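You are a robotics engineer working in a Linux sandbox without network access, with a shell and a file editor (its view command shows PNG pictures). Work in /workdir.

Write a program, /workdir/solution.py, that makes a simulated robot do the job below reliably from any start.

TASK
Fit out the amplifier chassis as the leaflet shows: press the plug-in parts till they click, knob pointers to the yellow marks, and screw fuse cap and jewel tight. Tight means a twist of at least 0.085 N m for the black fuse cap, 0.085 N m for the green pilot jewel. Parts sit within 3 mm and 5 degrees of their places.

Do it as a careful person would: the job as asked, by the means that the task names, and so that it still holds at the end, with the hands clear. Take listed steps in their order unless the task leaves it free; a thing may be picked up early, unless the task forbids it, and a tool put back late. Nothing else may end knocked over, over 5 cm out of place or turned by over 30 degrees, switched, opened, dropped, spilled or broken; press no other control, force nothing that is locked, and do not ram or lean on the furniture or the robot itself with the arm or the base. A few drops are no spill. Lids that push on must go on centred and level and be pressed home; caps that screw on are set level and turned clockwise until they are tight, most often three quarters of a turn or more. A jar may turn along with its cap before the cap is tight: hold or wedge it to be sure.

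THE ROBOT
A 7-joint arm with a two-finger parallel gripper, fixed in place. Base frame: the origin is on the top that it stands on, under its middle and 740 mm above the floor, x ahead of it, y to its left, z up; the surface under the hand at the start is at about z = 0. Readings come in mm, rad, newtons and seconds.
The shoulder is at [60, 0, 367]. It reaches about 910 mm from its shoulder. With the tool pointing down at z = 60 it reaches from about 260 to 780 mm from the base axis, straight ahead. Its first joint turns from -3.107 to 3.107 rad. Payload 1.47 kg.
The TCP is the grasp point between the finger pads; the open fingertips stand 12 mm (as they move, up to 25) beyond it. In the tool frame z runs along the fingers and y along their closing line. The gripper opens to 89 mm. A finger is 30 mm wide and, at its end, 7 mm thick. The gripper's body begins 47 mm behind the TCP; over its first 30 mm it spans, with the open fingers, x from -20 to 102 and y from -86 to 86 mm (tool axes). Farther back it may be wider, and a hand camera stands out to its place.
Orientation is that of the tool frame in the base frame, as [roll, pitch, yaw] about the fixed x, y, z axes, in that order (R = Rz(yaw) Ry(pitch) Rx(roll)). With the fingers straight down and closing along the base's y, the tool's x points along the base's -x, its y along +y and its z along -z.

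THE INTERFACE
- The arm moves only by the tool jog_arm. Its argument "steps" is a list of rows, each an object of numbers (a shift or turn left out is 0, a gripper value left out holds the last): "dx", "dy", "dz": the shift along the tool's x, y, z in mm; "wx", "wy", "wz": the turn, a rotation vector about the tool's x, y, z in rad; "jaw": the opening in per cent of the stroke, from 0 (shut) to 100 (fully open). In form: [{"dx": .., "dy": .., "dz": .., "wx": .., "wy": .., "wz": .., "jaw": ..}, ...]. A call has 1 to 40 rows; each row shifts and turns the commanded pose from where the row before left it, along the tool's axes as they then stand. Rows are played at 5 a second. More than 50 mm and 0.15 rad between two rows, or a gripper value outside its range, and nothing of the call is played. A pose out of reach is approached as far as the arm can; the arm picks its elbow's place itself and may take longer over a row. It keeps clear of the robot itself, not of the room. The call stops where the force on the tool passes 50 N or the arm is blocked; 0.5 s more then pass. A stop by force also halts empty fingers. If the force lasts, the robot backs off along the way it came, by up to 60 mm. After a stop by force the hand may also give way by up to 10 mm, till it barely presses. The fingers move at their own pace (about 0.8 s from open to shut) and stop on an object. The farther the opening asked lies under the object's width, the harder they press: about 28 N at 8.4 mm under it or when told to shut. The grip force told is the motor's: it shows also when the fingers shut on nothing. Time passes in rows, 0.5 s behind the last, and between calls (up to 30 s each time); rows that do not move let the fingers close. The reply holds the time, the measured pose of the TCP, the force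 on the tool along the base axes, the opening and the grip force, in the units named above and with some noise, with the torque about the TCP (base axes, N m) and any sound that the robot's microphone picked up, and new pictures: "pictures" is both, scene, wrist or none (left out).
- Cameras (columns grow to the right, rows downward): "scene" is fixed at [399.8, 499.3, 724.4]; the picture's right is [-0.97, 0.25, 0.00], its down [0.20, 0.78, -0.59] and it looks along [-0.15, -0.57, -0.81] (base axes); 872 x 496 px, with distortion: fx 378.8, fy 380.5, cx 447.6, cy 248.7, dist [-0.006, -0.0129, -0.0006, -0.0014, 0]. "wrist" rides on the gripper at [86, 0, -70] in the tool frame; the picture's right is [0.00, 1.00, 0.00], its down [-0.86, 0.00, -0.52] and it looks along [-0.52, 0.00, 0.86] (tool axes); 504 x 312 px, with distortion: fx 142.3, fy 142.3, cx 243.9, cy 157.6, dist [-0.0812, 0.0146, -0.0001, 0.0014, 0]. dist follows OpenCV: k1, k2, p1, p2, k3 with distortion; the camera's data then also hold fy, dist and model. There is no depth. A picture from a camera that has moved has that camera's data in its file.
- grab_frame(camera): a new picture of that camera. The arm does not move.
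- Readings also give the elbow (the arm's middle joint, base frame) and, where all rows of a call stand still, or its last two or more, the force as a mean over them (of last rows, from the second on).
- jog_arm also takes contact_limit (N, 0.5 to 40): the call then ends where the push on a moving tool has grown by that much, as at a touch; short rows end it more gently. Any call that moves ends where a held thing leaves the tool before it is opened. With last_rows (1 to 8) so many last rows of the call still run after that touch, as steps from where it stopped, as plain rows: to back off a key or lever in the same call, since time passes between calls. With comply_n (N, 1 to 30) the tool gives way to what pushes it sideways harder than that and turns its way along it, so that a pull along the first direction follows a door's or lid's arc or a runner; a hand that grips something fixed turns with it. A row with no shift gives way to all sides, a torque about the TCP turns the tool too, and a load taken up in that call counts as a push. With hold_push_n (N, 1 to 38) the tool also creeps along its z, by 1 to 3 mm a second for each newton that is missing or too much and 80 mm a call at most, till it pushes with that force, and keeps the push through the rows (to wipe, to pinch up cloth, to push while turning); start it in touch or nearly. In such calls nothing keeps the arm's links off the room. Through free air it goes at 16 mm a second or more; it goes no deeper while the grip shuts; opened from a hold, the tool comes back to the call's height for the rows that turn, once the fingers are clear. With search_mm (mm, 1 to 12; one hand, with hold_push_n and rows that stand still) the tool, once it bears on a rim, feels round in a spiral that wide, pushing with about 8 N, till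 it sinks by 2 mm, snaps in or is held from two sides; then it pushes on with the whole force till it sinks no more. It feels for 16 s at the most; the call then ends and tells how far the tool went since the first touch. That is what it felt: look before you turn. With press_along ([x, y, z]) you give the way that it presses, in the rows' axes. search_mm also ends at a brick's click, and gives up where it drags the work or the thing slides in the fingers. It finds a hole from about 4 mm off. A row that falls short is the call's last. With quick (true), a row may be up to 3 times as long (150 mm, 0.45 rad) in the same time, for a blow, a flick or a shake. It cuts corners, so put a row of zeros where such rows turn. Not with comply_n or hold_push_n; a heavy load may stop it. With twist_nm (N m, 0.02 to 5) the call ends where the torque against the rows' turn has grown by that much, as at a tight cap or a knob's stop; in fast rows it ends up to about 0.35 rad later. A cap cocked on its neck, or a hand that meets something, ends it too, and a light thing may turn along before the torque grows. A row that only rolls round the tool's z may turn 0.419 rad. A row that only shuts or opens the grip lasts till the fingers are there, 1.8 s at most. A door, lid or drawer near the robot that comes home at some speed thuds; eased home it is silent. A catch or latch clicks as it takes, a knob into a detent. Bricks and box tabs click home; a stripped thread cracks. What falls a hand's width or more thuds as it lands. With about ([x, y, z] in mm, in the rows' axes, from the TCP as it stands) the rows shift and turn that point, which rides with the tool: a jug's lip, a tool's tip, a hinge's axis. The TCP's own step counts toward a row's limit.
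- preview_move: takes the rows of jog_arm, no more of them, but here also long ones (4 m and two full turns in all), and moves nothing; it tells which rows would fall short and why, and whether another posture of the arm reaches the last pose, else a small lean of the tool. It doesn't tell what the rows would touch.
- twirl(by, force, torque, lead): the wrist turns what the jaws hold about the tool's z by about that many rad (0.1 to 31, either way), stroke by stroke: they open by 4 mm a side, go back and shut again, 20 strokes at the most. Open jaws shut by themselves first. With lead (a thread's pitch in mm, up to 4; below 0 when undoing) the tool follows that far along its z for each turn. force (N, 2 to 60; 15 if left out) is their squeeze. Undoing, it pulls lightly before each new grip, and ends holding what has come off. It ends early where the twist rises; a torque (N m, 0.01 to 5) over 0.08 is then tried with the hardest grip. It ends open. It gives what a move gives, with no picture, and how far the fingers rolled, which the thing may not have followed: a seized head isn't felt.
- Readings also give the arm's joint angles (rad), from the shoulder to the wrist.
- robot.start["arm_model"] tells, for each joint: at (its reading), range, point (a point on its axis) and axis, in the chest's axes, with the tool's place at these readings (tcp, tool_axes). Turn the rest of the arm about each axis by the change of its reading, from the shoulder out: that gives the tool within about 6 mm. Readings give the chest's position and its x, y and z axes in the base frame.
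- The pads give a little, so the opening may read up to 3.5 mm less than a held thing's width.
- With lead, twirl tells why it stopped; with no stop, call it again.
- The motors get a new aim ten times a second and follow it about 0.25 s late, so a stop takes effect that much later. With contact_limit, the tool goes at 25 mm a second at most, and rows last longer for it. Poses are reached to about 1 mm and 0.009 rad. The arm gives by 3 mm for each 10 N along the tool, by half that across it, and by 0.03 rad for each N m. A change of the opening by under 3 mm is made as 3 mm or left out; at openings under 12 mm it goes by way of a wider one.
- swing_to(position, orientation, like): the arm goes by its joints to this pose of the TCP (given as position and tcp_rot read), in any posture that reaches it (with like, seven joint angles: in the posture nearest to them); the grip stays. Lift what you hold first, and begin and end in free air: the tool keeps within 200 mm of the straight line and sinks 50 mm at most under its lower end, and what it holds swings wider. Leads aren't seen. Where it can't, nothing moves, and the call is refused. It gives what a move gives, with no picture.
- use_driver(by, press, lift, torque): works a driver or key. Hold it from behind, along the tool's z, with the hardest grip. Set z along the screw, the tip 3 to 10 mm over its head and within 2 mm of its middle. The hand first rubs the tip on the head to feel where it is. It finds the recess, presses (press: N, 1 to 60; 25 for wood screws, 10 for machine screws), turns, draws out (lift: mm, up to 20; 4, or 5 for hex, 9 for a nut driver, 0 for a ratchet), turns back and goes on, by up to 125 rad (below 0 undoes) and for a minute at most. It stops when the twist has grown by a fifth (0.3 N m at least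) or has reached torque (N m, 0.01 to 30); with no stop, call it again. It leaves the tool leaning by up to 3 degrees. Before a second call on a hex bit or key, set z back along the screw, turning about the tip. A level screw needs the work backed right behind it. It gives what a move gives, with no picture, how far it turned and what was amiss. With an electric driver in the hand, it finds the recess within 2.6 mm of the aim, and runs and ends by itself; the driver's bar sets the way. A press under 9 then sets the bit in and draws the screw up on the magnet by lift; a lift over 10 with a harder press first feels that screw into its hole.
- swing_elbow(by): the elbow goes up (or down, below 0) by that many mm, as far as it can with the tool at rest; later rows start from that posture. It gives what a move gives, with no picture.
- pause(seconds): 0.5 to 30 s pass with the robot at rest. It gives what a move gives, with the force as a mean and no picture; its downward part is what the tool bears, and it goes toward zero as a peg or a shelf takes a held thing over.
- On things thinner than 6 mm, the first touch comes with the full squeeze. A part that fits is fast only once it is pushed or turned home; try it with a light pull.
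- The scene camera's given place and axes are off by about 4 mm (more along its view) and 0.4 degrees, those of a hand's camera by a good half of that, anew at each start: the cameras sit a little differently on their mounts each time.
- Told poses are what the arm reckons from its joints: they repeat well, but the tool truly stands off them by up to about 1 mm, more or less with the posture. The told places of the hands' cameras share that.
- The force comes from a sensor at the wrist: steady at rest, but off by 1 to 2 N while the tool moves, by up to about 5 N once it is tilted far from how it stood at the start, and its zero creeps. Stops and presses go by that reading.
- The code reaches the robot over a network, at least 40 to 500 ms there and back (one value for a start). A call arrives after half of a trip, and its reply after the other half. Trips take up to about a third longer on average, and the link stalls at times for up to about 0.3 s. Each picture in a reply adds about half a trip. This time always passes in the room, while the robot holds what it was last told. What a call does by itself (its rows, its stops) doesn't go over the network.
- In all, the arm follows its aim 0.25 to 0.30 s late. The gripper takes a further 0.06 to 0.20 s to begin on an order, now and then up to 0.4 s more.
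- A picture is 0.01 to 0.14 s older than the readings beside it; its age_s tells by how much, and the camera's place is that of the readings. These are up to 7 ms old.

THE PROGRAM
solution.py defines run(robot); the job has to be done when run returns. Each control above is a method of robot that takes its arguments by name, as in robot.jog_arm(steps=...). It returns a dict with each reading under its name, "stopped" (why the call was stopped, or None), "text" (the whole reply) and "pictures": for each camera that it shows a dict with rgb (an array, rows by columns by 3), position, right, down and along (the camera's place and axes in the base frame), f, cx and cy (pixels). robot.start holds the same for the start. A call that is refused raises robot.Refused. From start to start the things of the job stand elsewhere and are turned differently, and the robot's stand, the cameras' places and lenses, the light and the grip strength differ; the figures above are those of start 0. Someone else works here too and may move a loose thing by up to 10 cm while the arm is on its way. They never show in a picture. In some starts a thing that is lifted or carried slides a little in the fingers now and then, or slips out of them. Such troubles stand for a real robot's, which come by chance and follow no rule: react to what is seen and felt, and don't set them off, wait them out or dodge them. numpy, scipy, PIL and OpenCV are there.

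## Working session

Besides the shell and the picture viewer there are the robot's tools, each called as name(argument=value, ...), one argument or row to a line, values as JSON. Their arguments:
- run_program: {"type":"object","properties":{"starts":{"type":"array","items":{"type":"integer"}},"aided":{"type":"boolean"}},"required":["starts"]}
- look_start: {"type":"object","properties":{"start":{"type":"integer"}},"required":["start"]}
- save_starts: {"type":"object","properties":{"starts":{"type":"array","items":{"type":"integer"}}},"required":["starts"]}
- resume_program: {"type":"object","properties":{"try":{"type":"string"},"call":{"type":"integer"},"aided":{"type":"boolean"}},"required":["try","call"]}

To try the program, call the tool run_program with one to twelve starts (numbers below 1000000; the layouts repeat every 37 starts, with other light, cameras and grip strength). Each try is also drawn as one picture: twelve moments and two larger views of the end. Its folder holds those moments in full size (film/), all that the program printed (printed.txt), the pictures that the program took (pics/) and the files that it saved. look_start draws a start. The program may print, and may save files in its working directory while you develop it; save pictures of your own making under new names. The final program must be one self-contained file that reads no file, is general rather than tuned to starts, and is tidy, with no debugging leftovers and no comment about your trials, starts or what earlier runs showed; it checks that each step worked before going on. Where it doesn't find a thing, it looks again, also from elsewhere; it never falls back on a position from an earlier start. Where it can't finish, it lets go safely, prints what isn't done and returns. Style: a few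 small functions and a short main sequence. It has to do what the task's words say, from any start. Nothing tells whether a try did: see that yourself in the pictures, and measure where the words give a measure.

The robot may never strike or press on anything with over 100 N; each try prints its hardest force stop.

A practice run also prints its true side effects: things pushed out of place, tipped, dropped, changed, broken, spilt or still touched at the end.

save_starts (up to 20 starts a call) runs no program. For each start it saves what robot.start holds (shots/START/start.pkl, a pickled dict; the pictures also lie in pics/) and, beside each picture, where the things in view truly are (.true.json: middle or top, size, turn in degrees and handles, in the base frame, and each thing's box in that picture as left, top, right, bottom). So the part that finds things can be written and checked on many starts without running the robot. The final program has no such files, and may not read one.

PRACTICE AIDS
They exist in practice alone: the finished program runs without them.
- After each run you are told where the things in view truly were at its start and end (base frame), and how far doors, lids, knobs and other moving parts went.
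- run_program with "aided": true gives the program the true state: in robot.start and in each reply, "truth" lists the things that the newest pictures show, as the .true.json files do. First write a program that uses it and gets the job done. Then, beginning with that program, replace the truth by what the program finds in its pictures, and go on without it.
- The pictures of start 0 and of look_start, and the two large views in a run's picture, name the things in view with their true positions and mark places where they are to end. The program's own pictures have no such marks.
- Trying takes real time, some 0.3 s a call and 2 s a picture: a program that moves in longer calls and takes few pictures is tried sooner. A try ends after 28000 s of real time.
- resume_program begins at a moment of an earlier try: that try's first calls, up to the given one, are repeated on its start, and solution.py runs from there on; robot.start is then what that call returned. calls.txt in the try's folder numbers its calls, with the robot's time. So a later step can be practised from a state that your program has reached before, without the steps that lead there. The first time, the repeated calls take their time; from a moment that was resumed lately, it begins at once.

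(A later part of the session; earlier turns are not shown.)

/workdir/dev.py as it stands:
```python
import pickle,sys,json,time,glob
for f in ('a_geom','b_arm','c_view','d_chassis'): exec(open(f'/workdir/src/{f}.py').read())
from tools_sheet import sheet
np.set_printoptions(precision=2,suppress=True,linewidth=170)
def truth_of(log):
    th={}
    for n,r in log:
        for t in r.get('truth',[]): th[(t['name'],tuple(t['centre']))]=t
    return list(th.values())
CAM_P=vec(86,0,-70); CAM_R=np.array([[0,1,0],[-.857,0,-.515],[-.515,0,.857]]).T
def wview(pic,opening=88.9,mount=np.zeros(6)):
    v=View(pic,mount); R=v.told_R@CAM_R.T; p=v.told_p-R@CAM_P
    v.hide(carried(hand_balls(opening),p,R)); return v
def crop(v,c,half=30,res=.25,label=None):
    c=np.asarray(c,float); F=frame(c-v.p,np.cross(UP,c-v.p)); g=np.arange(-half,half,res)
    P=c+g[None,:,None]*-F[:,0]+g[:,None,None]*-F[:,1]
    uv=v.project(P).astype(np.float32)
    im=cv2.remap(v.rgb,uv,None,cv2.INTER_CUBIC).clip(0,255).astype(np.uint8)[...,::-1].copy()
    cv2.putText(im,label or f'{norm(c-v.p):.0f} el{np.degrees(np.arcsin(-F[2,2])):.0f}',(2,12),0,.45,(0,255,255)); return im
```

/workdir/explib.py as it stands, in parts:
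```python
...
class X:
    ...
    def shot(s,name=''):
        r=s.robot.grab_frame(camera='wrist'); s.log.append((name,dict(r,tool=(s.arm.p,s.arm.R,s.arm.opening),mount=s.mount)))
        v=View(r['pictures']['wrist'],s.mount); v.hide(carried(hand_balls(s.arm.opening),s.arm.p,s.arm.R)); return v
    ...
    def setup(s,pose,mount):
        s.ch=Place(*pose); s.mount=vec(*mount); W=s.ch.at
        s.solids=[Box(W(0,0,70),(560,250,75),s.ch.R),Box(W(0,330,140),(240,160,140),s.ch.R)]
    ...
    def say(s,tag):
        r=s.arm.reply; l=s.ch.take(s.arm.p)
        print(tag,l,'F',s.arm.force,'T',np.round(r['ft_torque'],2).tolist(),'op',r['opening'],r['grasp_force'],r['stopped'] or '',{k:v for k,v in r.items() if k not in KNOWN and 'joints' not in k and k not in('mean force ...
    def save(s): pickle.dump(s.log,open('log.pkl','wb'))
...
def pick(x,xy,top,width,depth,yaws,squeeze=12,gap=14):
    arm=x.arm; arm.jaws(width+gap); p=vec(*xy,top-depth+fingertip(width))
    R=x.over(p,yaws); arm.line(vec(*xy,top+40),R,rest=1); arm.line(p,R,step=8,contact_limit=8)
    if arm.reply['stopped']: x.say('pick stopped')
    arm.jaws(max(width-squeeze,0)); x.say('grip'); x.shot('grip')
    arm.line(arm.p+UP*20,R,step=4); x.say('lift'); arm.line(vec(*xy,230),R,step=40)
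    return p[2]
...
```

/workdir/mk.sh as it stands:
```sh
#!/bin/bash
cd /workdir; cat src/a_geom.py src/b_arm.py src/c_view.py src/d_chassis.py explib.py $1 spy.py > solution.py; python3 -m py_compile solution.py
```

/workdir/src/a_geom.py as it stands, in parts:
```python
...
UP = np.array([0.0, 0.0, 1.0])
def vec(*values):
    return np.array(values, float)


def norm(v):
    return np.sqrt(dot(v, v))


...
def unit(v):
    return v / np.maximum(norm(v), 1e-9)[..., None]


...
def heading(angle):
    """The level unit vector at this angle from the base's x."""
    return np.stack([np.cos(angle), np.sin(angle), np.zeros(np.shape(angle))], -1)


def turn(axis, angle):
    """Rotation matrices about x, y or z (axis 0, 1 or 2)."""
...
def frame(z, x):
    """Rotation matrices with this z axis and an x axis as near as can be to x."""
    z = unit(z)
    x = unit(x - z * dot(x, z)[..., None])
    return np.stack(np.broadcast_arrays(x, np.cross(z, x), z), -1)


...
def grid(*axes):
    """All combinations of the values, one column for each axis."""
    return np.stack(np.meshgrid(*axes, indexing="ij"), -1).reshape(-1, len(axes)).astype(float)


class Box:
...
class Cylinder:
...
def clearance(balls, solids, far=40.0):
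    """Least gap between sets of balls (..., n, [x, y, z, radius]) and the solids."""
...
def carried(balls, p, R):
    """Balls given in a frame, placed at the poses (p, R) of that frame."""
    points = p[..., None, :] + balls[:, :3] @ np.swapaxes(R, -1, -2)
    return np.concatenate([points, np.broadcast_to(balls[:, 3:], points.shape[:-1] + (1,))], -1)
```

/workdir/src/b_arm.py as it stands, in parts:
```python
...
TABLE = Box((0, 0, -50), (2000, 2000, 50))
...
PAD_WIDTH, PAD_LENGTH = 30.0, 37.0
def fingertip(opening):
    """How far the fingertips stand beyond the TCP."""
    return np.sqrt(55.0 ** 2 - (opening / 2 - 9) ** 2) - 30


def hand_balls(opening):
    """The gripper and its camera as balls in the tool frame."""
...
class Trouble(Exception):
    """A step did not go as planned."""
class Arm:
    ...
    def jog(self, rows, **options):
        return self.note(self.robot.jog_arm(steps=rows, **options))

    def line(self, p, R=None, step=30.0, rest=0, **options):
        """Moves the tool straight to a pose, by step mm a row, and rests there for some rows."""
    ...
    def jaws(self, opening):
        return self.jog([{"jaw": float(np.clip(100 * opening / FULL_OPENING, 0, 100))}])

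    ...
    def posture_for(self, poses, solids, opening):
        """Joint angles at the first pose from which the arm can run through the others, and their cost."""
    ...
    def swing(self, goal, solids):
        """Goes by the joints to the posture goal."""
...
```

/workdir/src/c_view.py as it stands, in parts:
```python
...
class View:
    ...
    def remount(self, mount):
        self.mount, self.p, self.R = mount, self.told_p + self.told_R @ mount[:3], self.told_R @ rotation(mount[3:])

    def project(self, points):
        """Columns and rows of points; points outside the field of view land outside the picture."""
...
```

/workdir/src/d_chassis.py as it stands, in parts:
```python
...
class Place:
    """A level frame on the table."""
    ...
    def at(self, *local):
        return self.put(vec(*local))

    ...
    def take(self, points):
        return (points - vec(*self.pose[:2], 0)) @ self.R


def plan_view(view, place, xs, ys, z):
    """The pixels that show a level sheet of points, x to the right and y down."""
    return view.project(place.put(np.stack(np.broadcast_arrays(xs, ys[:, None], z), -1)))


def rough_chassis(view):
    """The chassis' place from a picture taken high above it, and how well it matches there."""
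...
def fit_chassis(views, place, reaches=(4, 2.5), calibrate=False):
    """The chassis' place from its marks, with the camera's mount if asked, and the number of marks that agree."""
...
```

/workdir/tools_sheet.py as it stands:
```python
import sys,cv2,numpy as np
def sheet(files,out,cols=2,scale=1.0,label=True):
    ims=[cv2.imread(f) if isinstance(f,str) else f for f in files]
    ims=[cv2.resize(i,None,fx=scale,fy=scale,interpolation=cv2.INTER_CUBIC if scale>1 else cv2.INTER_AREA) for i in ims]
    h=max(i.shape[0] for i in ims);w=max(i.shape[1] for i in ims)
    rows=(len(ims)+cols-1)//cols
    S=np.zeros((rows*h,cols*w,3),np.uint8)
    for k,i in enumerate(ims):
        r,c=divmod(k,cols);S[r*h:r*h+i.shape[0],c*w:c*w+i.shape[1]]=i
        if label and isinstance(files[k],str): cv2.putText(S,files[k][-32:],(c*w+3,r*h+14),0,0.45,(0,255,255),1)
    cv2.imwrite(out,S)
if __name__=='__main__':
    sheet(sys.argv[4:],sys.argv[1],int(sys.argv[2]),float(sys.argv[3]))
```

resume_program(
  try="016_start6",
  call=204,
  aided=true,
)

```text
start 6: the program ran to its end; ended at 470 s after 63 calls; force stops 0; side effects: none; picture: runs/017_start6/film.png
truly, at the start (base frame, mm): amplifier chassis middle [312.0, 175.0, 51.0], turned -87.0 degrees; blue filter capacitor middle [308.0, -56.0, 49.0], turned -33.0 degrees; blue filter capacitor middle [240.0, -281.0, 31.0], turned 150.0 degrees; white cartridge fuse middle [197.0, -73.0, 21.0], turned -90.0 degrees; black-based output valve middle [382.0, -73.0, 53.0], turned -90.0 degrees; black-based output valve middle [382.0, -130.0, 53.0], turned -90.0 degrees; brown-based rectifier valve middle [320.0, -272.0, 18.0], turned -113.0 degrees; preamp valve middle [449.0, 465.0, 11.0], turned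 29.0 degrees; screening can middle [476.0, 641.0, 14.0], turned 26.0 degrees; preamp valve middle [318.0, 490.0, 41.0], turned -90.0 degrees; screening can middle [382.0, 490.0, 50.0], turned -90.0 degrees; preamp valve middle [318.0, 433.0, 41.0], turned -90.0 degrees; screening can middle [382.0, 433.0, 50.0], turned -90.0 degrees; cream pointer knob middle [257.0, 547.0, 28.0], turned -55.0 degrees; cream pointer knob middle [215.0, 489.0, 28.0], turned -47.0 degrees; cream pointer knob middle [125.0, 554.0, 10.0], turned -72.0 degrees
truly, at the end (base frame, mm): amplifier chassis middle [312.0, 175.0, 51.0], turned -87.0 degrees; blue filter capacitor middle [308.0, 153.0, 83.0], turned 60.0 degrees; blue filter capacitor middle [240.0, -281.0, 31.0], turned 150.0 degrees; white cartridge fuse middle [247.0, 20.0, 68.0], turned 3.0 degrees; black-based output valve middle [382.0, -73.0, 53.0], turned -90.0 degrees; brown-based rectifier valve middle [320.0, -272.0, 18.0], turned -113.0 degrees; preamp valve middle [449.0, 465.0, 11.0], turned 29.0 degrees; screening can middle [476.0, 641.0, 14.0], turned 26.0 degrees; screening can middle [304.0, 275.0, 85.0], turned 4.0 degrees; preamp valve middle [318.0, 433.0, 41.0], turned -90.0 degrees; screening can middle [382.0, 433.0, 50.0], turned -90.0 degrees; cream pointer knob middle [237.0, 272.0, 65.0], turned -58.0 degrees; cream pointer knob middle [215.0, 489.0, 28.0], turned -47.0 degrees; cream pointer knob middle [125.0, 554.0, 10.0], turned -72.0 degrees; cream pointer knob middle [126.0, 464.0, 10.0], turned 153.0 degrees; red link plug middle [257.0, -73.0, 24.0], turned -90.0 degrees
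['stopped', 'text', 'clock', 'position', 'tcp_rot', 'contact_force', 'mean force', 'ft_torque', 'opening', 'grasp_force', 'joint angles', 'elbow', "joints allow a turn about the tool's z of", 'the tool went since the first touch', 'chest position', 'chest axes', 'stopped in row 8', 'truth', 'pictures', 'arm_model'] [ 1.5  0.4 -1.3  2.8 -2.1 -0.5  0.6]
93.3/4/0.02 93.2/8/0.01 93.1/4/0.00 93.0/4/0.01 93.0/7/0.00 92.9/3/0.02 92.9/7/0.01 92.7/7/0.00 2.765 [ 86.2 -69.5  92.7]
91.9/5/0.00 91.8/4/0.01 91.7/4/0.02 91.6/4/0.01 91.5/4/0.00 91.5/7/0.01 91.4/3/0.02 91.3/7/0.00 2.765 [ 86.2 -69.5  91.3]
90.5/5/0.01 90.5/5/0.00 90.4/4/0.01 90.4/3/0.02 90.3/4/0.02 90.3/7/0.01 90.3/4/0.01 90.3/7/0.00 2.775 [ 85.7 -69.9  90.3]
89.4/-0/0.02 89.3/4/0.01 89.2/4/0.02 89.1/5/0.01 89.1/8/-0.01 89.1/8/0.01 89.1/3/0.01 89.1/3/0.00 2.765 [ 86.1 -69.6  89.1]
88.7/-1/0.01 88.7/-0/0.01 88.6/4/-0.01 88.5/8/0.01 88.4/7/0.02 88.4/8/0.00 88.3/7/0.01 87.8/3/0.02 2.751 [ 86.2 -69.4  87.8]
[]
```

```bash
cd /workdir; cat > exp6.py <<'E'
def run(robot):
    x=X(robot); arm=x.arm; x.setup([311.1049, 176.1433, 4.7615],[0.1516, 0.9133, -0.0113, -0.0028, -0.0, -0.0034])
    R=frame(-UP,arm.R[:,0]); p=x.ch.at(85.7,-69.8,0)
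    def top():
        arm.jaws(38); arm.line(p+UP*125,R); arm.jaws(0); arm.line(p+UP*100,R,step=1,contact_limit=2); arm.jog([{}]*4,hold_push_n=4); z=arm.p[2]-24.8
        arm.line(p+UP*125,R); arm.jaws(38); arm.line(p+UP*(z+24.6-18),R,rest=1); return z
    for batch in range(5):
        print('top',round(top(),2)); out=[]
        for stroke in range(3):
            arm.jaws(10); arm.jog([{}]*3,hold_push_n=6+3*batch); z=arm.p[2]
            arm.jog([{'wz':.15}]*16,hold_push_n=6+3*batch,twist_nm=.12); r=arm.reply
            out.append(f"{arm.p[2]-z:.1f}/{arm.force[2]:.0f}/{r['ft_torque'][2]:.2f}"+r.get('heard','')+(r['stopped'] or '')[:40])
            arm.jaws(36); arm.line(vec(*p[:2],z),R)
        print(' '.join(out))
    print('top',round(top(),2)); arm.line(p+UP*140,R); v=x.shot(); cv2.imwrite('j.png',v.rgb[...,::-1])
E
./mk.sh exp6.py
```

```text
(no output)
```

resume_program(
  try="016_start6",
  call=204,
  aided=true,
)

```text
start 6: the program ran to its end; ended at 610 s after 125 calls; force stops 0; side effects: none; picture: runs/018_start6/film.png
truly, at the start (base frame, mm): amplifier chassis middle [312.0, 175.0, 51.0], turned -87.0 degrees; blue filter capacitor middle [308.0, -56.0, 49.0], turned -33.0 degrees; blue filter capacitor middle [240.0, -281.0, 31.0], turned 150.0 degrees; white cartridge fuse middle [197.0, -73.0, 21.0], turned -90.0 degrees; black-based output valve middle [382.0, -73.0, 53.0], turned -90.0 degrees; black-based output valve middle [382.0, -130.0, 53.0], turned -90.0 degrees; brown-based rectifier valve middle [320.0, -272.0, 18.0], turned -113.0 degrees; preamp valve middle [449.0, 465.0, 11.0], turned 29.0 degrees; screening can middle [476.0, 641.0, 14.0], turned 26.0 degrees; preamp valve middle [318.0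, 490.0, 41.0], turned -90.0 degrees; screening can middle [382.0, 490.0, 50.0], turned -90.0 degrees; preamp valve middle [318.0, 433.0, 41.0], turned -90.0 degrees; screening can middle [382.0, 433.0, 50.0], turned -90.0 degrees; cream pointer knob middle [257.0, 547.0, 28.0], turned -55.0 degrees; cream pointer knob middle [215.0, 489.0, 28.0], turned -47.0 degrees; cream pointer knob middle [125.0, 554.0, 10.0], turned -72.0 degrees
truly, at the end (base frame, mm): amplifier chassis middle [312.0, 175.0, 51.0], turned -87.0 degrees; blue filter capacitor middle [308.0, 153.0, 83.0], turned 60.0 degrees; blue filter capacitor middle [240.0, -281.0, 31.0], turned 150.0 degrees; white cartridge fuse middle [247.0, 20.0, 68.0], turned 3.0 degrees; black-based output valve middle [382.0, -73.0, 53.0], turned -90.0 degrees; brown-based rectifier valve middle [320.0, -272.0, 18.0], turned -113.0 degrees; preamp valve middle [449.0, 465.0, 11.0], turned 29.0 degrees; screening can middle [476.0, 641.0, 14.0], turned 26.0 degrees; screening can middle [304.0, 275.0, 85.0], turned 4.0 degrees; preamp valve middle [318.0, 433.0, 41.0], turned -90.0 degrees; screening can middle [382.0, 433.0, 50.0], turned -90.0 degrees; cream pointer knob middle [237.0, 272.0, 65.0], turned -58.0 degrees; cream pointer knob middle [215.0, 489.0, 28.0], turned -47.0 degrees; cream pointer knob middle [125.0, 554.0, 10.0], turned -72.0 degrees; cream pointer knob middle [126.0, 464.0, 10.0], turned 153.0 degrees; red link plug middle [257.0, -73.0, 24.0], turned -90.0 degrees
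top 88.8
-0.3/7/0.02 -0.8/7/0.02 -0.5/3/0.00
top 87.6
-0.7/9/0.01 -0.6/8/0.02 -0.6/6/0.01
top 86.6
-0.4/11/0.02 -0.3/0/-0.12stopped in row 13: the torque grew by th -1.0/1/-0.15stopped in row 3: the torque grew by the
top 85.8
-1.5/-0/-0.08stopped in row 3: the torque grew by the -2.6/-1/-0.05stopped in row 3: the torque grew by the -0.6/-1/-0.09stopped in row 2: the torque grew by the
top 85.9
-2.6/2/-0.06stopped in row 3: the torque grew by the -2.5/-1/-0.11stopped in row 3: the torque grew by the -1.7/-1/-0.09stopped in row 2: the torque grew by the
top 85.8
[ WARN:0@286.429] global loadsave.cpp:1063 imwrite_ Unsupported depth image for selected encoder is fallbacked to CV_8U.
```

```bash
cd /workdir; ls runs/005_start6 runs/005_start6/pics | head -40; python3 - <<'E'
from dev import *
import os
fs=sorted(glob.glob('runs/005_start6/pics/*wrist.png'))[1:]
print(len(fs))
sheet(fs[:9],'v/a.png',3,1.2)
E
```

```text
runs/005_start6:
calls.txt
film
film.png
log.pkl
pics
printed.txt
solution.py

runs/005_start6/pics:
000_scene.json
000_scene.png
000_wrist.json
000_wrist.png
003_wrist.json
003_wrist.png
006_wrist.json
006_wrist.png
008_wrist.json
008_wrist.png
010_wrist.json
010_wrist.png
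012_wrist.json
012_wrist.png
015_wrist.json
015_wrist.png
017_wrist.json
017_wrist.png
020_wrist.json
020_wrist.png
022_wrist.json
022_wrist.png
024_wrist.json
024_wrist.png
026_wrist.json
026_wrist.png
029_wrist.json
029_wrist.png
031_wrist.json
031_wrist.png
15
```

View /workdir/v/a.png

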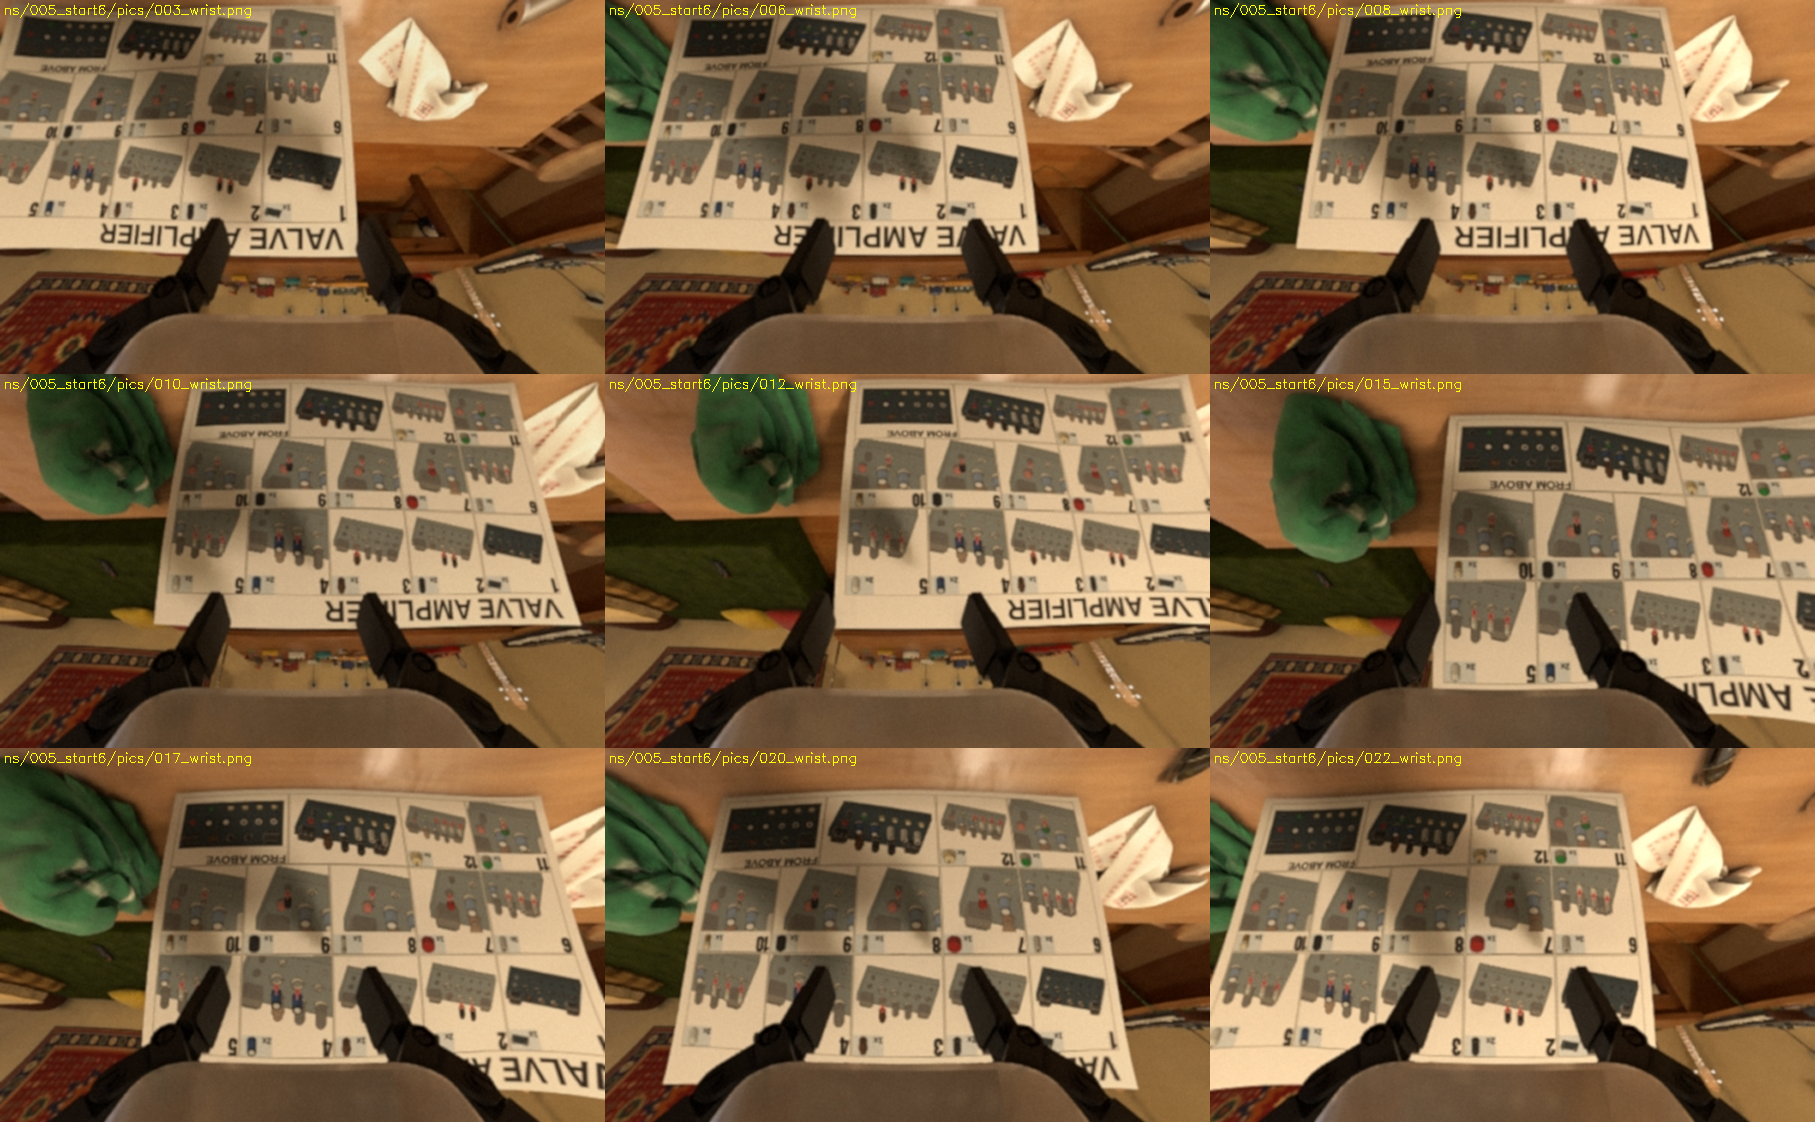

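```bash
cd /workdir; cat >> dev.py <<'E'
def ortho(v,c,half=50,res=.4):
    g=np.arange(-half,half,res); P=np.asarray(c,float)+g[None,:,None]*vec(1,0,0)-g[:,None,None]*vec(0,1,0)
    im=cv2.remap(v.rgb,v.project(P).astype(np.float32),None,cv2.INTER_CUBIC).clip(0,255).astype(np.uint8)[...,::-1].copy()
    n=len(g)//2; cv2.drawMarker(im,(n,n),(0,255,255),0,8); return im
E
python3 - <<'E'
from dev import *
V=[]
for f in ('011','009','008'):
    V+=[wview(r['pictures']['wrist'],mount=vec(0.15,0.9,0,-0.003,0,-0.0034)) for n,r in pickle.load(open(f'runs/{f}_start6/log.pkl','rb')) if 'wrist' in r['pictures']]
rows=[]
for c in ((320,-272,18),(449,465,11),(272,-135,28),(257,547,37),(476,641,14)):
    c=vec(*c); sc=[norm(v.p-c)*(1.5-unit(v.p-c)[2])+1e4*(v.pick(v.clear,v.project(c[None]+grid([-20,20],[-20,20],[0]))).min()<1) for v in V]
    rows.append(np.vstack([ortho(V[i],c,55,.35) for i in np.argsort(sc)[:2]]))
cv2.imwrite('v/a.png',np.hstack(rows))
E
```

```text
(no output)
```

View /workdir/v/a.png

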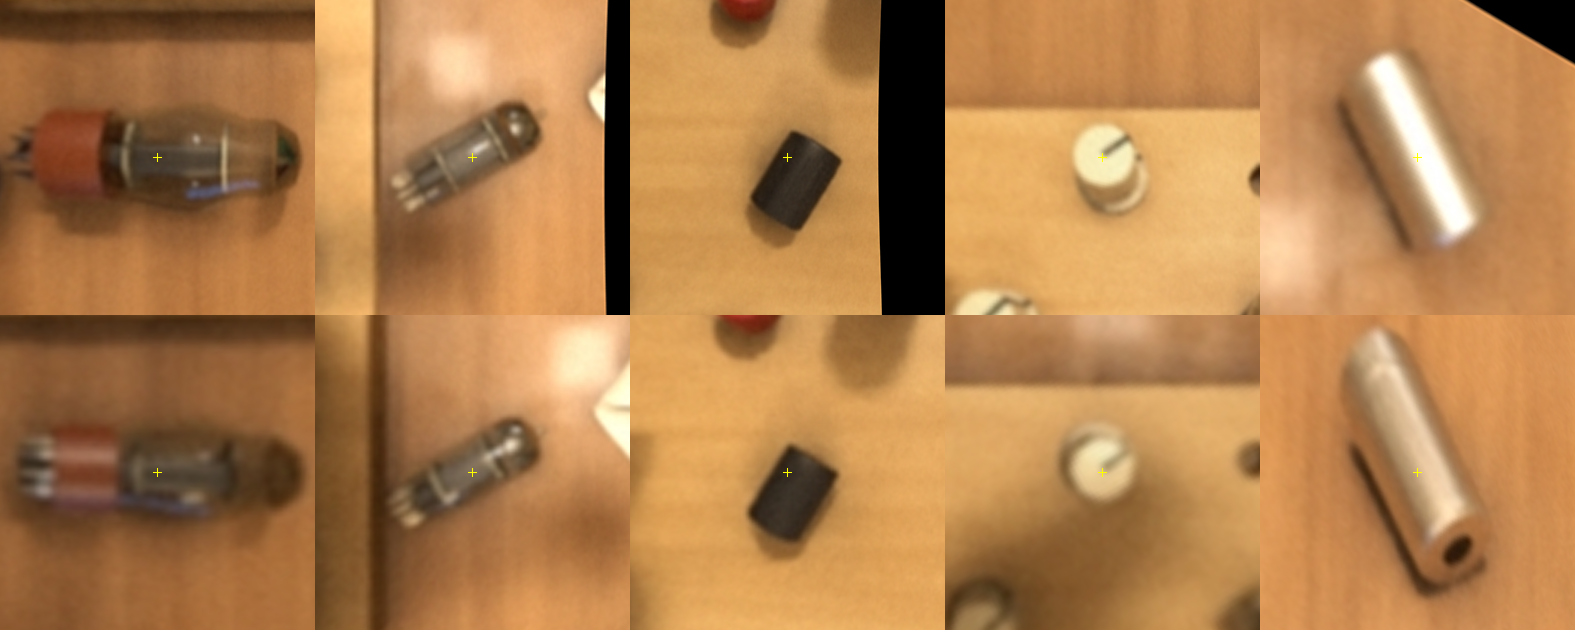

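```bash
cd /workdir; cat >> dev.py <<'E'
def survey(s,run='011'):
    log=pickle.load(open(f'runs/{run}_start{s}/log.pkl','rb'))
    V=[wview(r['pictures']['wrist']) for n,r in log if n!='start']
    try: pose,mount=pickle.load(open(f'runs/{run}_start{s}/ch.pkl','rb'))
    except FileNotFoundError:
        pose=fit_chassis(V,rough_chassis(V[0])[0],(9,4,2.5),True)[0].pose; mount=V[0].mount; pickle.dump((pose,mount),open(f'runs/{run}_start{s}/ch.pkl','wb'))
    for v in V: v.remount(mount)
    return V,Place(*pose),truth_of(log)
E
python3 - <<'E'
from dev import *
ims=[]
for s in range(12):
    V,ch,T=survey(s); xs=np.arange(-760,760,2.5); ys=np.arange(520,-420,-2.5)
    S=[]
    for v in V:
        uv=plan_view(v,ch,xs,ys,0.); a=v.pick(v.rgb,uv); a[v.pick(v.clear,uv)<1]=np.nan; S.append(a)
    im=np.nan_to_num(np.nanmedian(S,0)).astype(np.uint8)[...,::-1].copy()
    for x in range(-700,701,100): cv2.line(im,(int((x+760)/2.5),0),(int((x+760)/2.5),8 if x else 20),(0,255,255))
    for y in range(-400,501,100): cv2.line(im,(0,int((520-y)/2.5)),(8 if y else 20,int((520-y)/2.5)),(0,255,255))
    b=ch.take(vec(60,0,0)); cv2.circle(im,(int((b[0]+760)/2.5),int((520-b[1])/2.5)),5,(0,0,255),-1)
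    cv2.putText(im,str(s),(25,35),0,.7,(255,255,255),2); ims.append(im)
sheet(ims,'v/a.png',3,1)
E
```

```text
<stdin>:8: RuntimeWarning: All-NaN slice encountered
```

View /workdir/v/a.png

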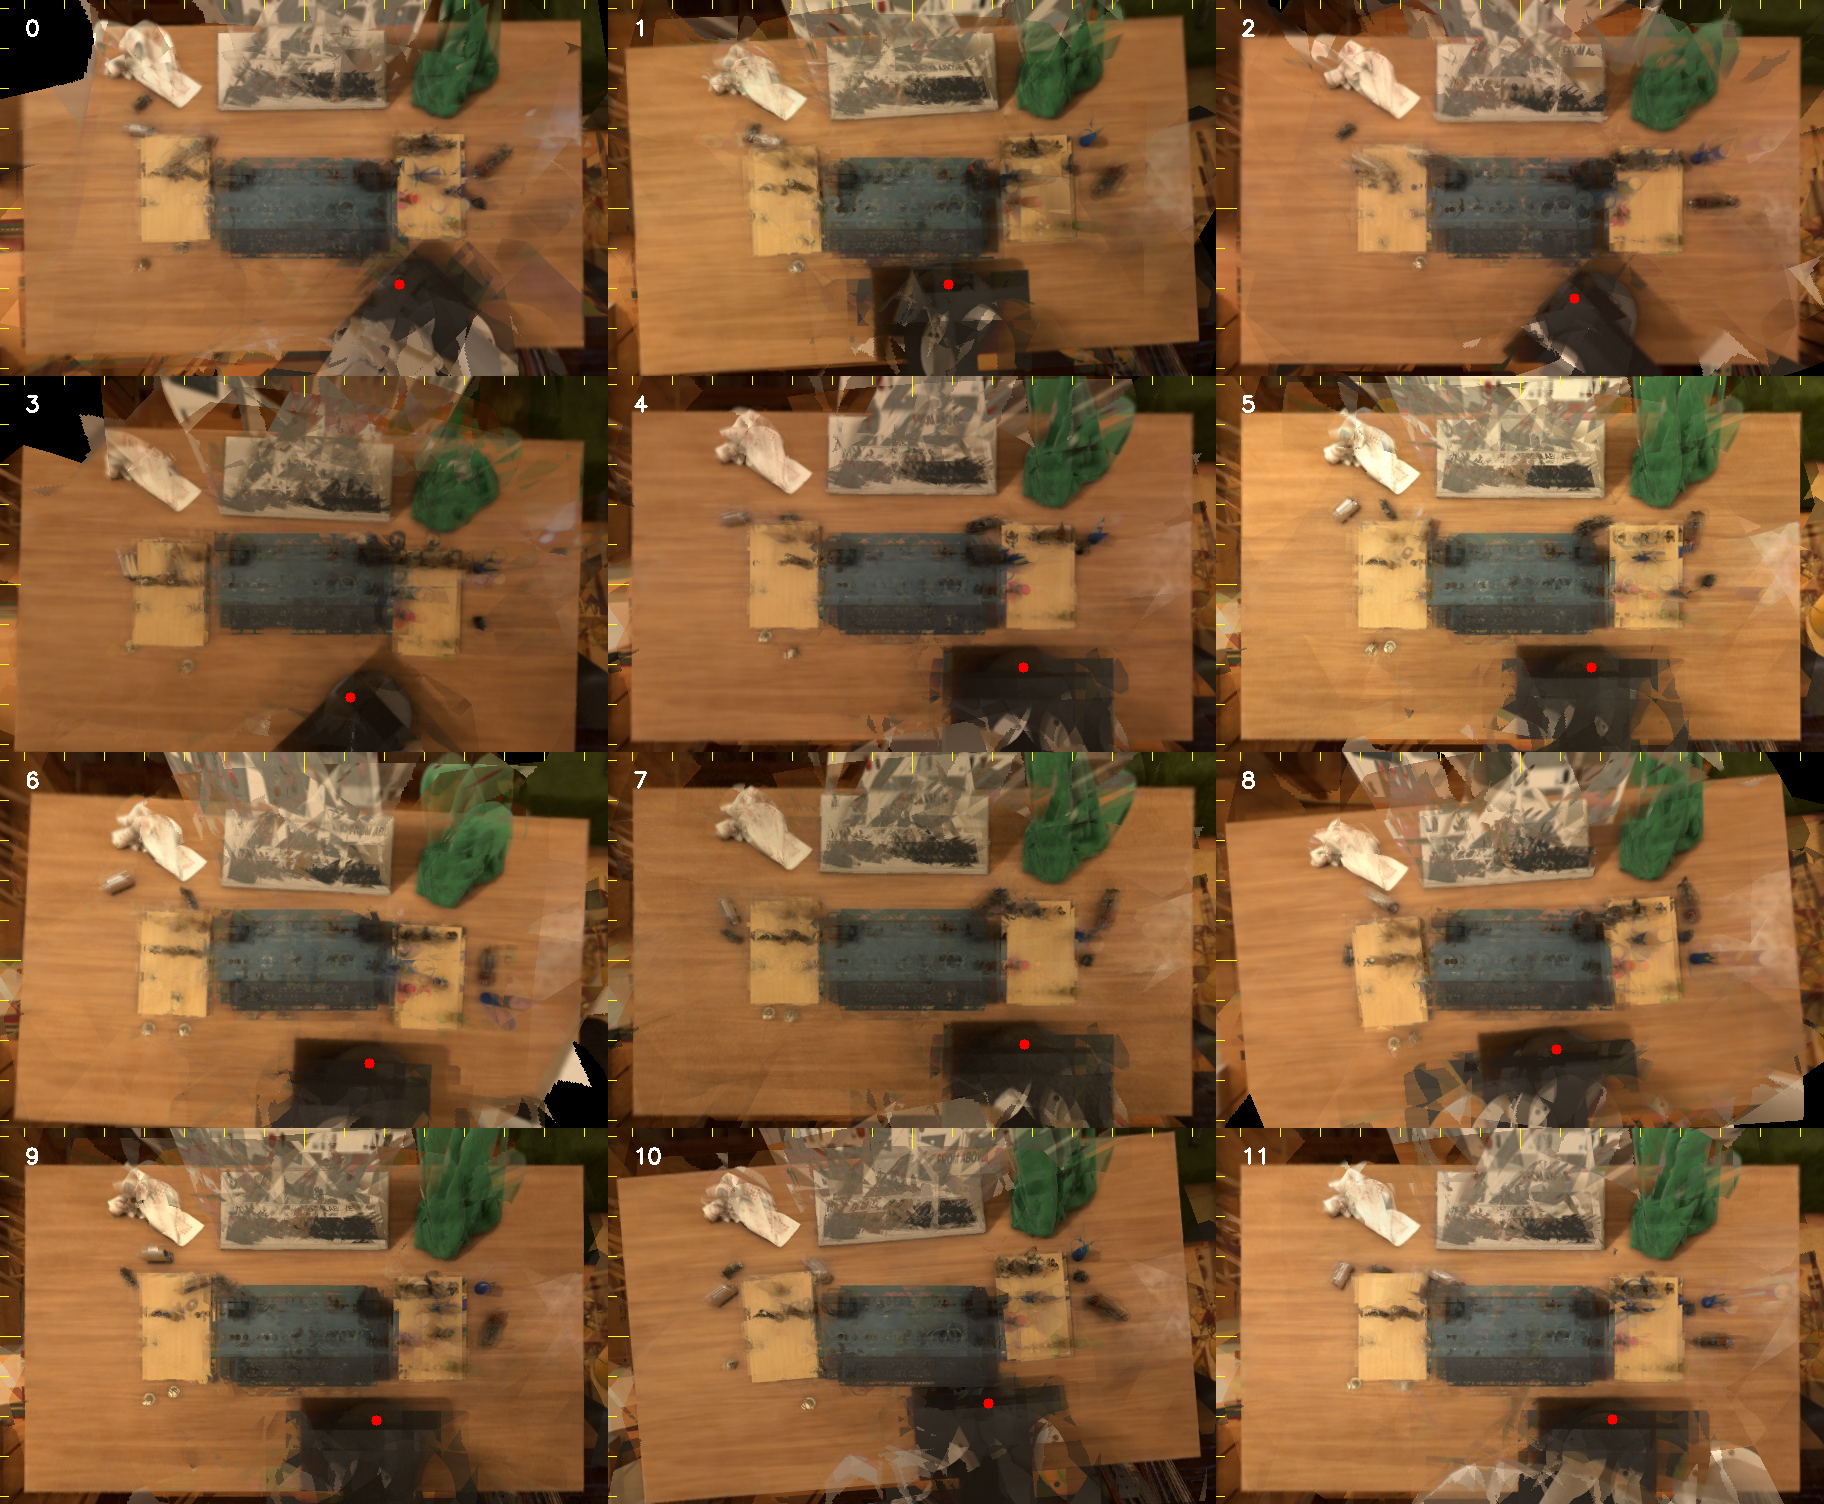

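```bash
cd /workdir; cat > src/e_parts.py <<'E'

# ---------------------------------------------------------------- the parts


class Kind:
    """A round part: bands of (upper end, radius, finish) from its foot up, and the stretch that may be gripped."""

    def __init__(self, name, bands, ends, grip, width):
        self.name, self.bands, self.ends, self.grip, self.width = name, bands, ends, grip, width
        self.length, self.radius = bands[-1][0], max(band[1] for band in bands)
        self.spans = [(low, high, radius) for low, (high, radius, _) in zip([0] + [b[0] for b in bands], bands)]


OUTPUT_VALVE = Kind("output valve", [(12, 9.5, "pins"), (36, 16, "black"), (84, 15.3, "glass"), (93, 11, "getter")],
                    None, (14, 82), 31)
RECTIFIER_VALVE = Kind("rectifier valve", [(12, 9.5, "pins"), (36, 16, "brown"), (55, 15.5, "glass"), (78, 18.5, "glass"),
                                           (90, 14, "glass"), (99, 10, "getter")], None, (55, 80), 37)
CAPACITOR = Kind("capacitor", [(62, 15, "blue")], None, (2, 62), 30)
PREAMP_VALVE = Kind("preamp valve", [(7, 6, "pins"), (47, 10.5, "glass"), (56, 8, "getter")], None, (8, 50), 21)
CAN = Kind("screening can", [(64, 14.4, "metal")], None, (2, 64), 29)
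LINK_PLUG = Kind("link plug", [(7, 6, "pins"), (25, 12, "red")], None, (7, 25), 24)
CARTRIDGE = Kind("fuse", [(32, 3.2, "metal")], None, (0, 32), 6.5)
FUSE_CAP = Kind("fuse cap", [(28, 10.3, "black")], None, (0, 28), 20.5)
BULB = Kind("pilot bulb", [(12, 4.5, "metal"), (24, 5.4, "cream")], None, (12, 23), 11)
JEWEL = Kind("jewel", [(20, 12.4, "metal"), (25, 11, "green"), (29, 7, "green")], None, (0, 20), 25)
KNOB = Kind("knob", [(3, 14, "cream"), (19, 10.8, "cream")], None, (4, 19), 21.7)


class Part:
    def __init__(self, kind, middle, axis=UP):
        self.kind, self.middle, self.axis = kind, middle, axis

    def at(self, height):
        return self.middle + np.multiply.outer(height - self.kind.length / 2, self.axis)

    def solids(self):
        return [Cylinder(self.at(low), self.axis, high - low, radius) for low, high, radius in self.kind.spans]

    def balls(self):
        heights = np.linspace(0, self.kind.length, 5)
        return np.c_[self.at(heights), np.full(5, self.kind.radius)]
E
cat > src/g_plan.py <<'E'

# ---------------------------------------------------------------- choosing grips

TRANSIT = 165.0


def grips(kind, leans):
    """Ways to hold an upright part whose foot is at the origin: TCP, tool axes, and how poor the hold is.
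    lean is the angle between the fingers and the part's axis."""
    (low, high), tip = kind.grip, fingertip(kind.width)
    lean, flip, height, depth = grid(leans, [1, -1], np.linspace(low, high, 7), [-5, -2, 1, 4, 7, 11, 16]).T
    z = -np.stack([np.sin(lean), 0 * lean, np.cos(lean)], -1)
    R = frame(z, flip[:, None] * np.cross(vec(0, 1, 0), z))
    p = height[:, None] * UP + (depth - tip)[:, None] * z
    line = (np.arange(low, high + 0.1, 0.5)[:, None] * UP - p[:, None]) @ R
    touch = (np.abs(line[..., 0]) < PAD_WIDTH / 2 - 1) & (np.abs(line[..., 2] - tip + PAD_LENGTH / 2) < PAD_LENGTH / 2 - 1)
    contact = touch.sum(1) / 2 / min(high - low, 28)
    inset = np.where(touch, np.minimum(PAD_WIDTH / 2 - np.abs(line[..., 0]), tip - line[..., 2]), 0).max(1)
    cost = 2 * np.maximum(1 - contact, 0) + 0.25 * np.maximum(8 - inset, 0)
    good = (contact > 0.3) & (inset > 2.4)
    return p[good], R[good], cost[good]


def hand_gap(p, R, opening, solids, back=25.0):
    """Clearance of the hand at poses, and on its way in: down from above, then along the fingers."""
    balls, gap = hand_balls(opening), np.full(len(p), 40.0)
    for retreat, rise in ((0, 0), (back / 2, 0), (back, 0), (back, 25), (back, 60)):
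        live = gap > 0
        if live.any():
            shifted = p[live] - retreat * R[live, :, 2] + rise * UP
            gap[live] = np.minimum(gap[live], clearance(carried(balls, shifted, R[live]), solids))
    return gap


def over(p, R, opening, load=np.zeros((0, 4))):
    """The pose straight above at which the hand and its load pass over everything on the table."""
    balls = carried(np.concatenate([hand_balls(opening), load]), p, R)
    return p + UP * max(TRANSIT - (balls[:, 2] - balls[:, 3]).min(), 20), R
E
sed -i 's/src\/d_chassis.py/src\/d_chassis.py src\/e_parts.py src\/g_plan.py/' mk.sh; sed -i "s/'d_chassis')/'d_chassis','e_parts','g_plan')/" dev.py
cat > exp7.py <<'E'
def upright(x,part,spot,solids):
    arm=x.arm; k=part.kind; op=k.width+12; t0=time.process_time()
    gp,gR,gc=grips(k,np.radians([30,37,45,53,60]))
    own=Part(k,UP*k.length/2).solids(); g0=np.minimum(hand_gap(gp,gR,op,[TABLE]),hand_gap(gp,gR,op,own)+0)
    ok=g0>2; gp,gR,gc,g0=gp[ok],gR[ok],gc[ok],g0[ok]
    F=frame(part.axis,UP); p=part.at(0)+gp@F.T; R=F@gR
    gap=np.minimum(hand_gap(p,R,op,solids+[TABLE]),g0); cost=gc+np.maximum(5-gap,0)*.5+100*(gap<2)
    print('cands',len(gp),(gap>2).sum(),round(time.process_time()-t0,2))
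    for i in np.argsort(cost)[:40]:
        if cost[i]>50: break
        back=p[i]-25*R[i][:,2]; q,c=arm.posture_for([over(back,R[i],op),(back,R[i]),(p[i],R[i])],solids,op)
        if q is None: continue
        best=[]
        for a in np.arange(12)*np.pi/6:
            p2,R2=spot+turn(2,a)@gp[i],turn(2,a)@gR[i]
            if hand_gap(p2[None],R2[None],op,solids)[0]<8: continue
            q2,c2=arm.posture_for([over(p2+UP*30,R2,op),(p2,R2),(p2-25*R2[:,2],R2)],solids,op)
            if q2 is not None: best.append((c2,a,q2,p2,R2))
        if best: break
    else: raise Trouble('no plan')
    c2,a,q2,p2,R2=min(best,key=lambda b:b[0])
    print(k.name,'lean',np.degrees(np.arccos(-gR[i][2,2])).round(),'tip',gp[i]+gR[i][:,2]*24.7,'cost',gc[i].round(2),'gap',gap[i].round(1),'cam up',R[i][2,0]>0)
    arm.jaws(op); arm.swing(q,x.solids); arm.line(back,R[i],rest=1); x.shot('pre'); arm.line(p[i],R[i],step=5,contact_limit=5); x.say('at')
    arm.jaws(max(k.width-12,0)); x.say('grip'); x.shot('grip'); arm.line(p[i]+UP*15,R[i],step=5); arm.line(*over(p[i]+UP*30,R[i],op)); x.shot('up')
    arm.swing(q2,x.solids); arm.line(p2+UP*12,R2,rest=1); arm.line(p2-UP*8,R2,step=1.5,contact_limit=2); print('touch dz',arm.p-p2,arm.force); x.shot('set')
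    arm.jaws(op); x.shot('open'); arm.line(p2-25*R2[:,2],R2,step=6); arm.line(*over(p2-25*R2[:,2],R2,op)); x.shot('left')
def run(robot):
    x=X(robot); arm=x.arm; x.setup([311.1049, 176.1433, 4.7615],[0.1516, 0.9133, -0.0113, -0.0028, -0.0, -0.0034]); W=x.ch.at
    x.solids[0]=Box(W(0,0,60),(560,250,65),x.ch.R)
    cy=[x.ch.pose[2],x.ch.pose[2]+np.pi]
    # knob: turn on its shaft while pushing
    arm.jaws(34); p=W(-100,-69.6,75-11+24.7); R=x.over(p,cy); arm.line(p,R); arm.jaws(10); x.say('knob grip'); print(arm.reply["joints allow a turn about the tool's z of"])
    arm.line(p+UP*3,R,rest=2); x.say('pull'); arm.line(p,R)
    sgn=1 if arm.q[6]<0 else -1; out=[]
    for s in range(3):
        for k in range(4):
            arm.jog([{'wz':sgn*.075}]*8,hold_push_n=14); out.append(f"{arm.p[2]:.1f}/{arm.reply['ft_torque'][2]:.2f}"+arm.reply.get('heard',''))
        arm.jaws(34); arm.line(p,R); arm.jaws(10)
    print(*out); arm.line(p+UP*3,R,rest=2); x.say('pull'); arm.line(p,R); arm.jaws(34); arm.line(p+UP*130,R)
    solids=[Box(W(0,0,52),(190,100,52),x.ch.R),Box((290,490,9),(125,80,9)),Box((290,-130,9),(125,80,9)),Box((600,180,130),(110,215,135)),Box((590,-200,50),(120,110,50))]
    solids+=Part(CAPACITOR,vec(240,-281,31)).solids()+Part(OUTPUT_VALVE,vec(382,-73,53)).solids()+Part(OUTPUT_VALVE,vec(382,-130,53)).solids()+Part(CAN,vec(382,433,50)).solids()+Part(LINK_PLUG,vec(257,-73,24)).solids()
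    for part,spot in ((Part(RECTIFIER_VALVE,vec(320,-272,18),unit(vec(1,0,.07))),vec(200,-390,0)),(Part(PREAMP_VALVE,vec(449,465,10.5),heading(np.radians(32))),vec(30,520,0)),
                      (Part(FUSE_CAP,vec(274.5,-143,28.3),heading(np.radians(57))),vec(330,-390,0)),(Part(CAN,vec(476,641,14.4),heading(np.radians(-64))),vec(40,420,0))):
        try: upright(x,part,spot,solids)
        except Trouble as e: print(part.kind.name,e)
    x.save()
E
./mk.sh exp7.py
```

```text
(no output)
```

resume_program(
  try="016_start6",
  call=209,
  aided=true,
)

```text
start 6: the program crashed; ended at 567 s after 53 calls; force stops 0; side effects: none; picture: runs/019_start6/film.png
truly, at the start (base frame, mm): amplifier chassis middle [312.0, 175.0, 51.0], turned -87.0 degrees; blue filter capacitor middle [308.0, -56.0, 49.0], turned -33.0 degrees; blue filter capacitor middle [240.0, -281.0, 31.0], turned 150.0 degrees; white cartridge fuse middle [197.0, -73.0, 21.0], turned -90.0 degrees; black-based output valve middle [382.0, -73.0, 53.0], turned -90.0 degrees; black-based output valve middle [382.0, -130.0, 53.0], turned -90.0 degrees; brown-based rectifier valve middle [320.0, -272.0, 18.0], turned -113.0 degrees; preamp valve middle [449.0, 465.0, 11.0], turned 29.0 degrees; screening can middle [476.0, 641.0, 14.0], turned 26.0 degrees; preamp valve middle [318.0, 490.0, 41.0], turned -90.0 degrees; screening can middle [382.0, 490.0, 50.0], turned -90.0 degrees; preamp valve middle [318.0, 433.0, 41.0], turned -90.0 degrees; screening can middle [382.0, 433.0, 50.0], turned -90.0 degrees; cream pointer knob middle [257.0, 547.0, 28.0], turned -55.0 degrees; cream pointer knob middle [215.0, 489.0, 28.0], turned -47.0 degrees; cream pointer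 knob middle [125.0, 554.0, 10.0], turned -72.0 degrees
truly, at the end (base frame, mm): amplifier chassis middle [312.0, 175.0, 51.0], turned -87.0 degrees; blue filter capacitor middle [308.0, 153.0, 83.0], turned 60.0 degrees; blue filter capacitor middle [240.0, -281.0, 31.0], turned 150.0 degrees; white cartridge fuse middle [247.0, 20.0, 68.0], turned 3.0 degrees; black-based output valve middle [382.0, -73.0, 53.0], turned -90.0 degrees; black-based output valve middle [382.0, -130.0, 53.0], turned -90.0 degrees; brown-based rectifier valve middle [202.0, -390.0, 50.0], turned 99.0 degrees; preamp valve middle [449.0, 465.0, 11.0], turned 29.0 degrees; screening can middle [476.0, 641.0, 14.0], turned 26.0 degrees; screening can middle [304.0, 275.0, 85.0], turned 4.0 degrees; preamp valve middle [318.0, 433.0, 41.0], turned -90.0 degrees; screening can middle [382.0, 433.0, 50.0], turned -90.0 degrees; cream pointer knob middle [237.0, 271.0, 66.0], turned -130.0 degrees; cream pointer knob middle [215.0, 489.0, 28.0], turned -47.0 degrees; cream pointer knob middle [125.0, 554.0, 10.0], turned -72.0 degrees; cream pointer knob middle [126.0, 464.0, 10.0], turned 153.0 degrees
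knob grip [-99.6 -69.8  88.1] F [ 1.2  0.  -0.5] T [0.01, -0.05, 0.0] op 21.1 28.0  
[1.745, -5.411]
pull [-99.6 -69.8  91.8] F [ 0.4 -0.4 -1.3] T [-0.03, -0.02, 0.0] op 21.1 28.2  
89.2/-0.02 89.2/-0.01 89.2/-0.01 89.0/-0.02 84.5/-0.02 84.4/-0.03 84.3/-0.03 84.5/-0.02 84.1/-0.04 84.2/-0.04 84.3/-0.03 84.5/-0.03
pull [-105.6  -69.    91.2] F [-4.6 10.2 -5.5] T [0.23, 0.12, -0.04] op 21.7 28.0  
cands 375 49 0.15
rectifier valve lean 53.0 tip [-6.   0.  58.8] cost 0.0 gap 6.0 cam up True
at [449.7   9.8  33. ] F [ 0.7 -0.3 -0.5] T [0.04, 0.13, -0.03] op 48.7 0.1  
grip [449.8   9.9  33. ] F [ 0.5 -0.2 -0.3] T [0.04, 0.14, -0.03] op 37.2 27.9  
touch dz [ 0.1 -0.4  0.2] [ 0.3  0.4 -0.4]
cands 249 32 0.1
Traceback (most recent call last):
  File "solution.py", line 701, in run
    try: _run(spy)
         ~~~~^^^^^
  File "solution.py", line 684, in run
    try: upright(x,part,spot,solids)
         ~~~~~~~^^^^^^^^^^^^^^^^^^^^
  File "solution.py", line 661, in upright
    c2,a,q2,p2,R2=min(best,key=lambda b:b[0])
                      ^^^^
UnboundLocalError: cannot access local variable 'best' where it is not associated with a value
```

```bash
cd /workdir; python3 -c "
import cv2;i=cv2.imread('runs/019_start6/film.png');print(i.shape);cv2.imwrite('v/a.png',i[-520:])"; ls runs/019_start6/film
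```

```text
(1000, 1280, 3)
00_365s.png
01_401s.png
02_401s.png
03_430s.png
04_459s.png
05_459s.png
06_486s.png
07_486s.png
08_513s.png
09_541s.png
10_541s.png
11_567s.png
```

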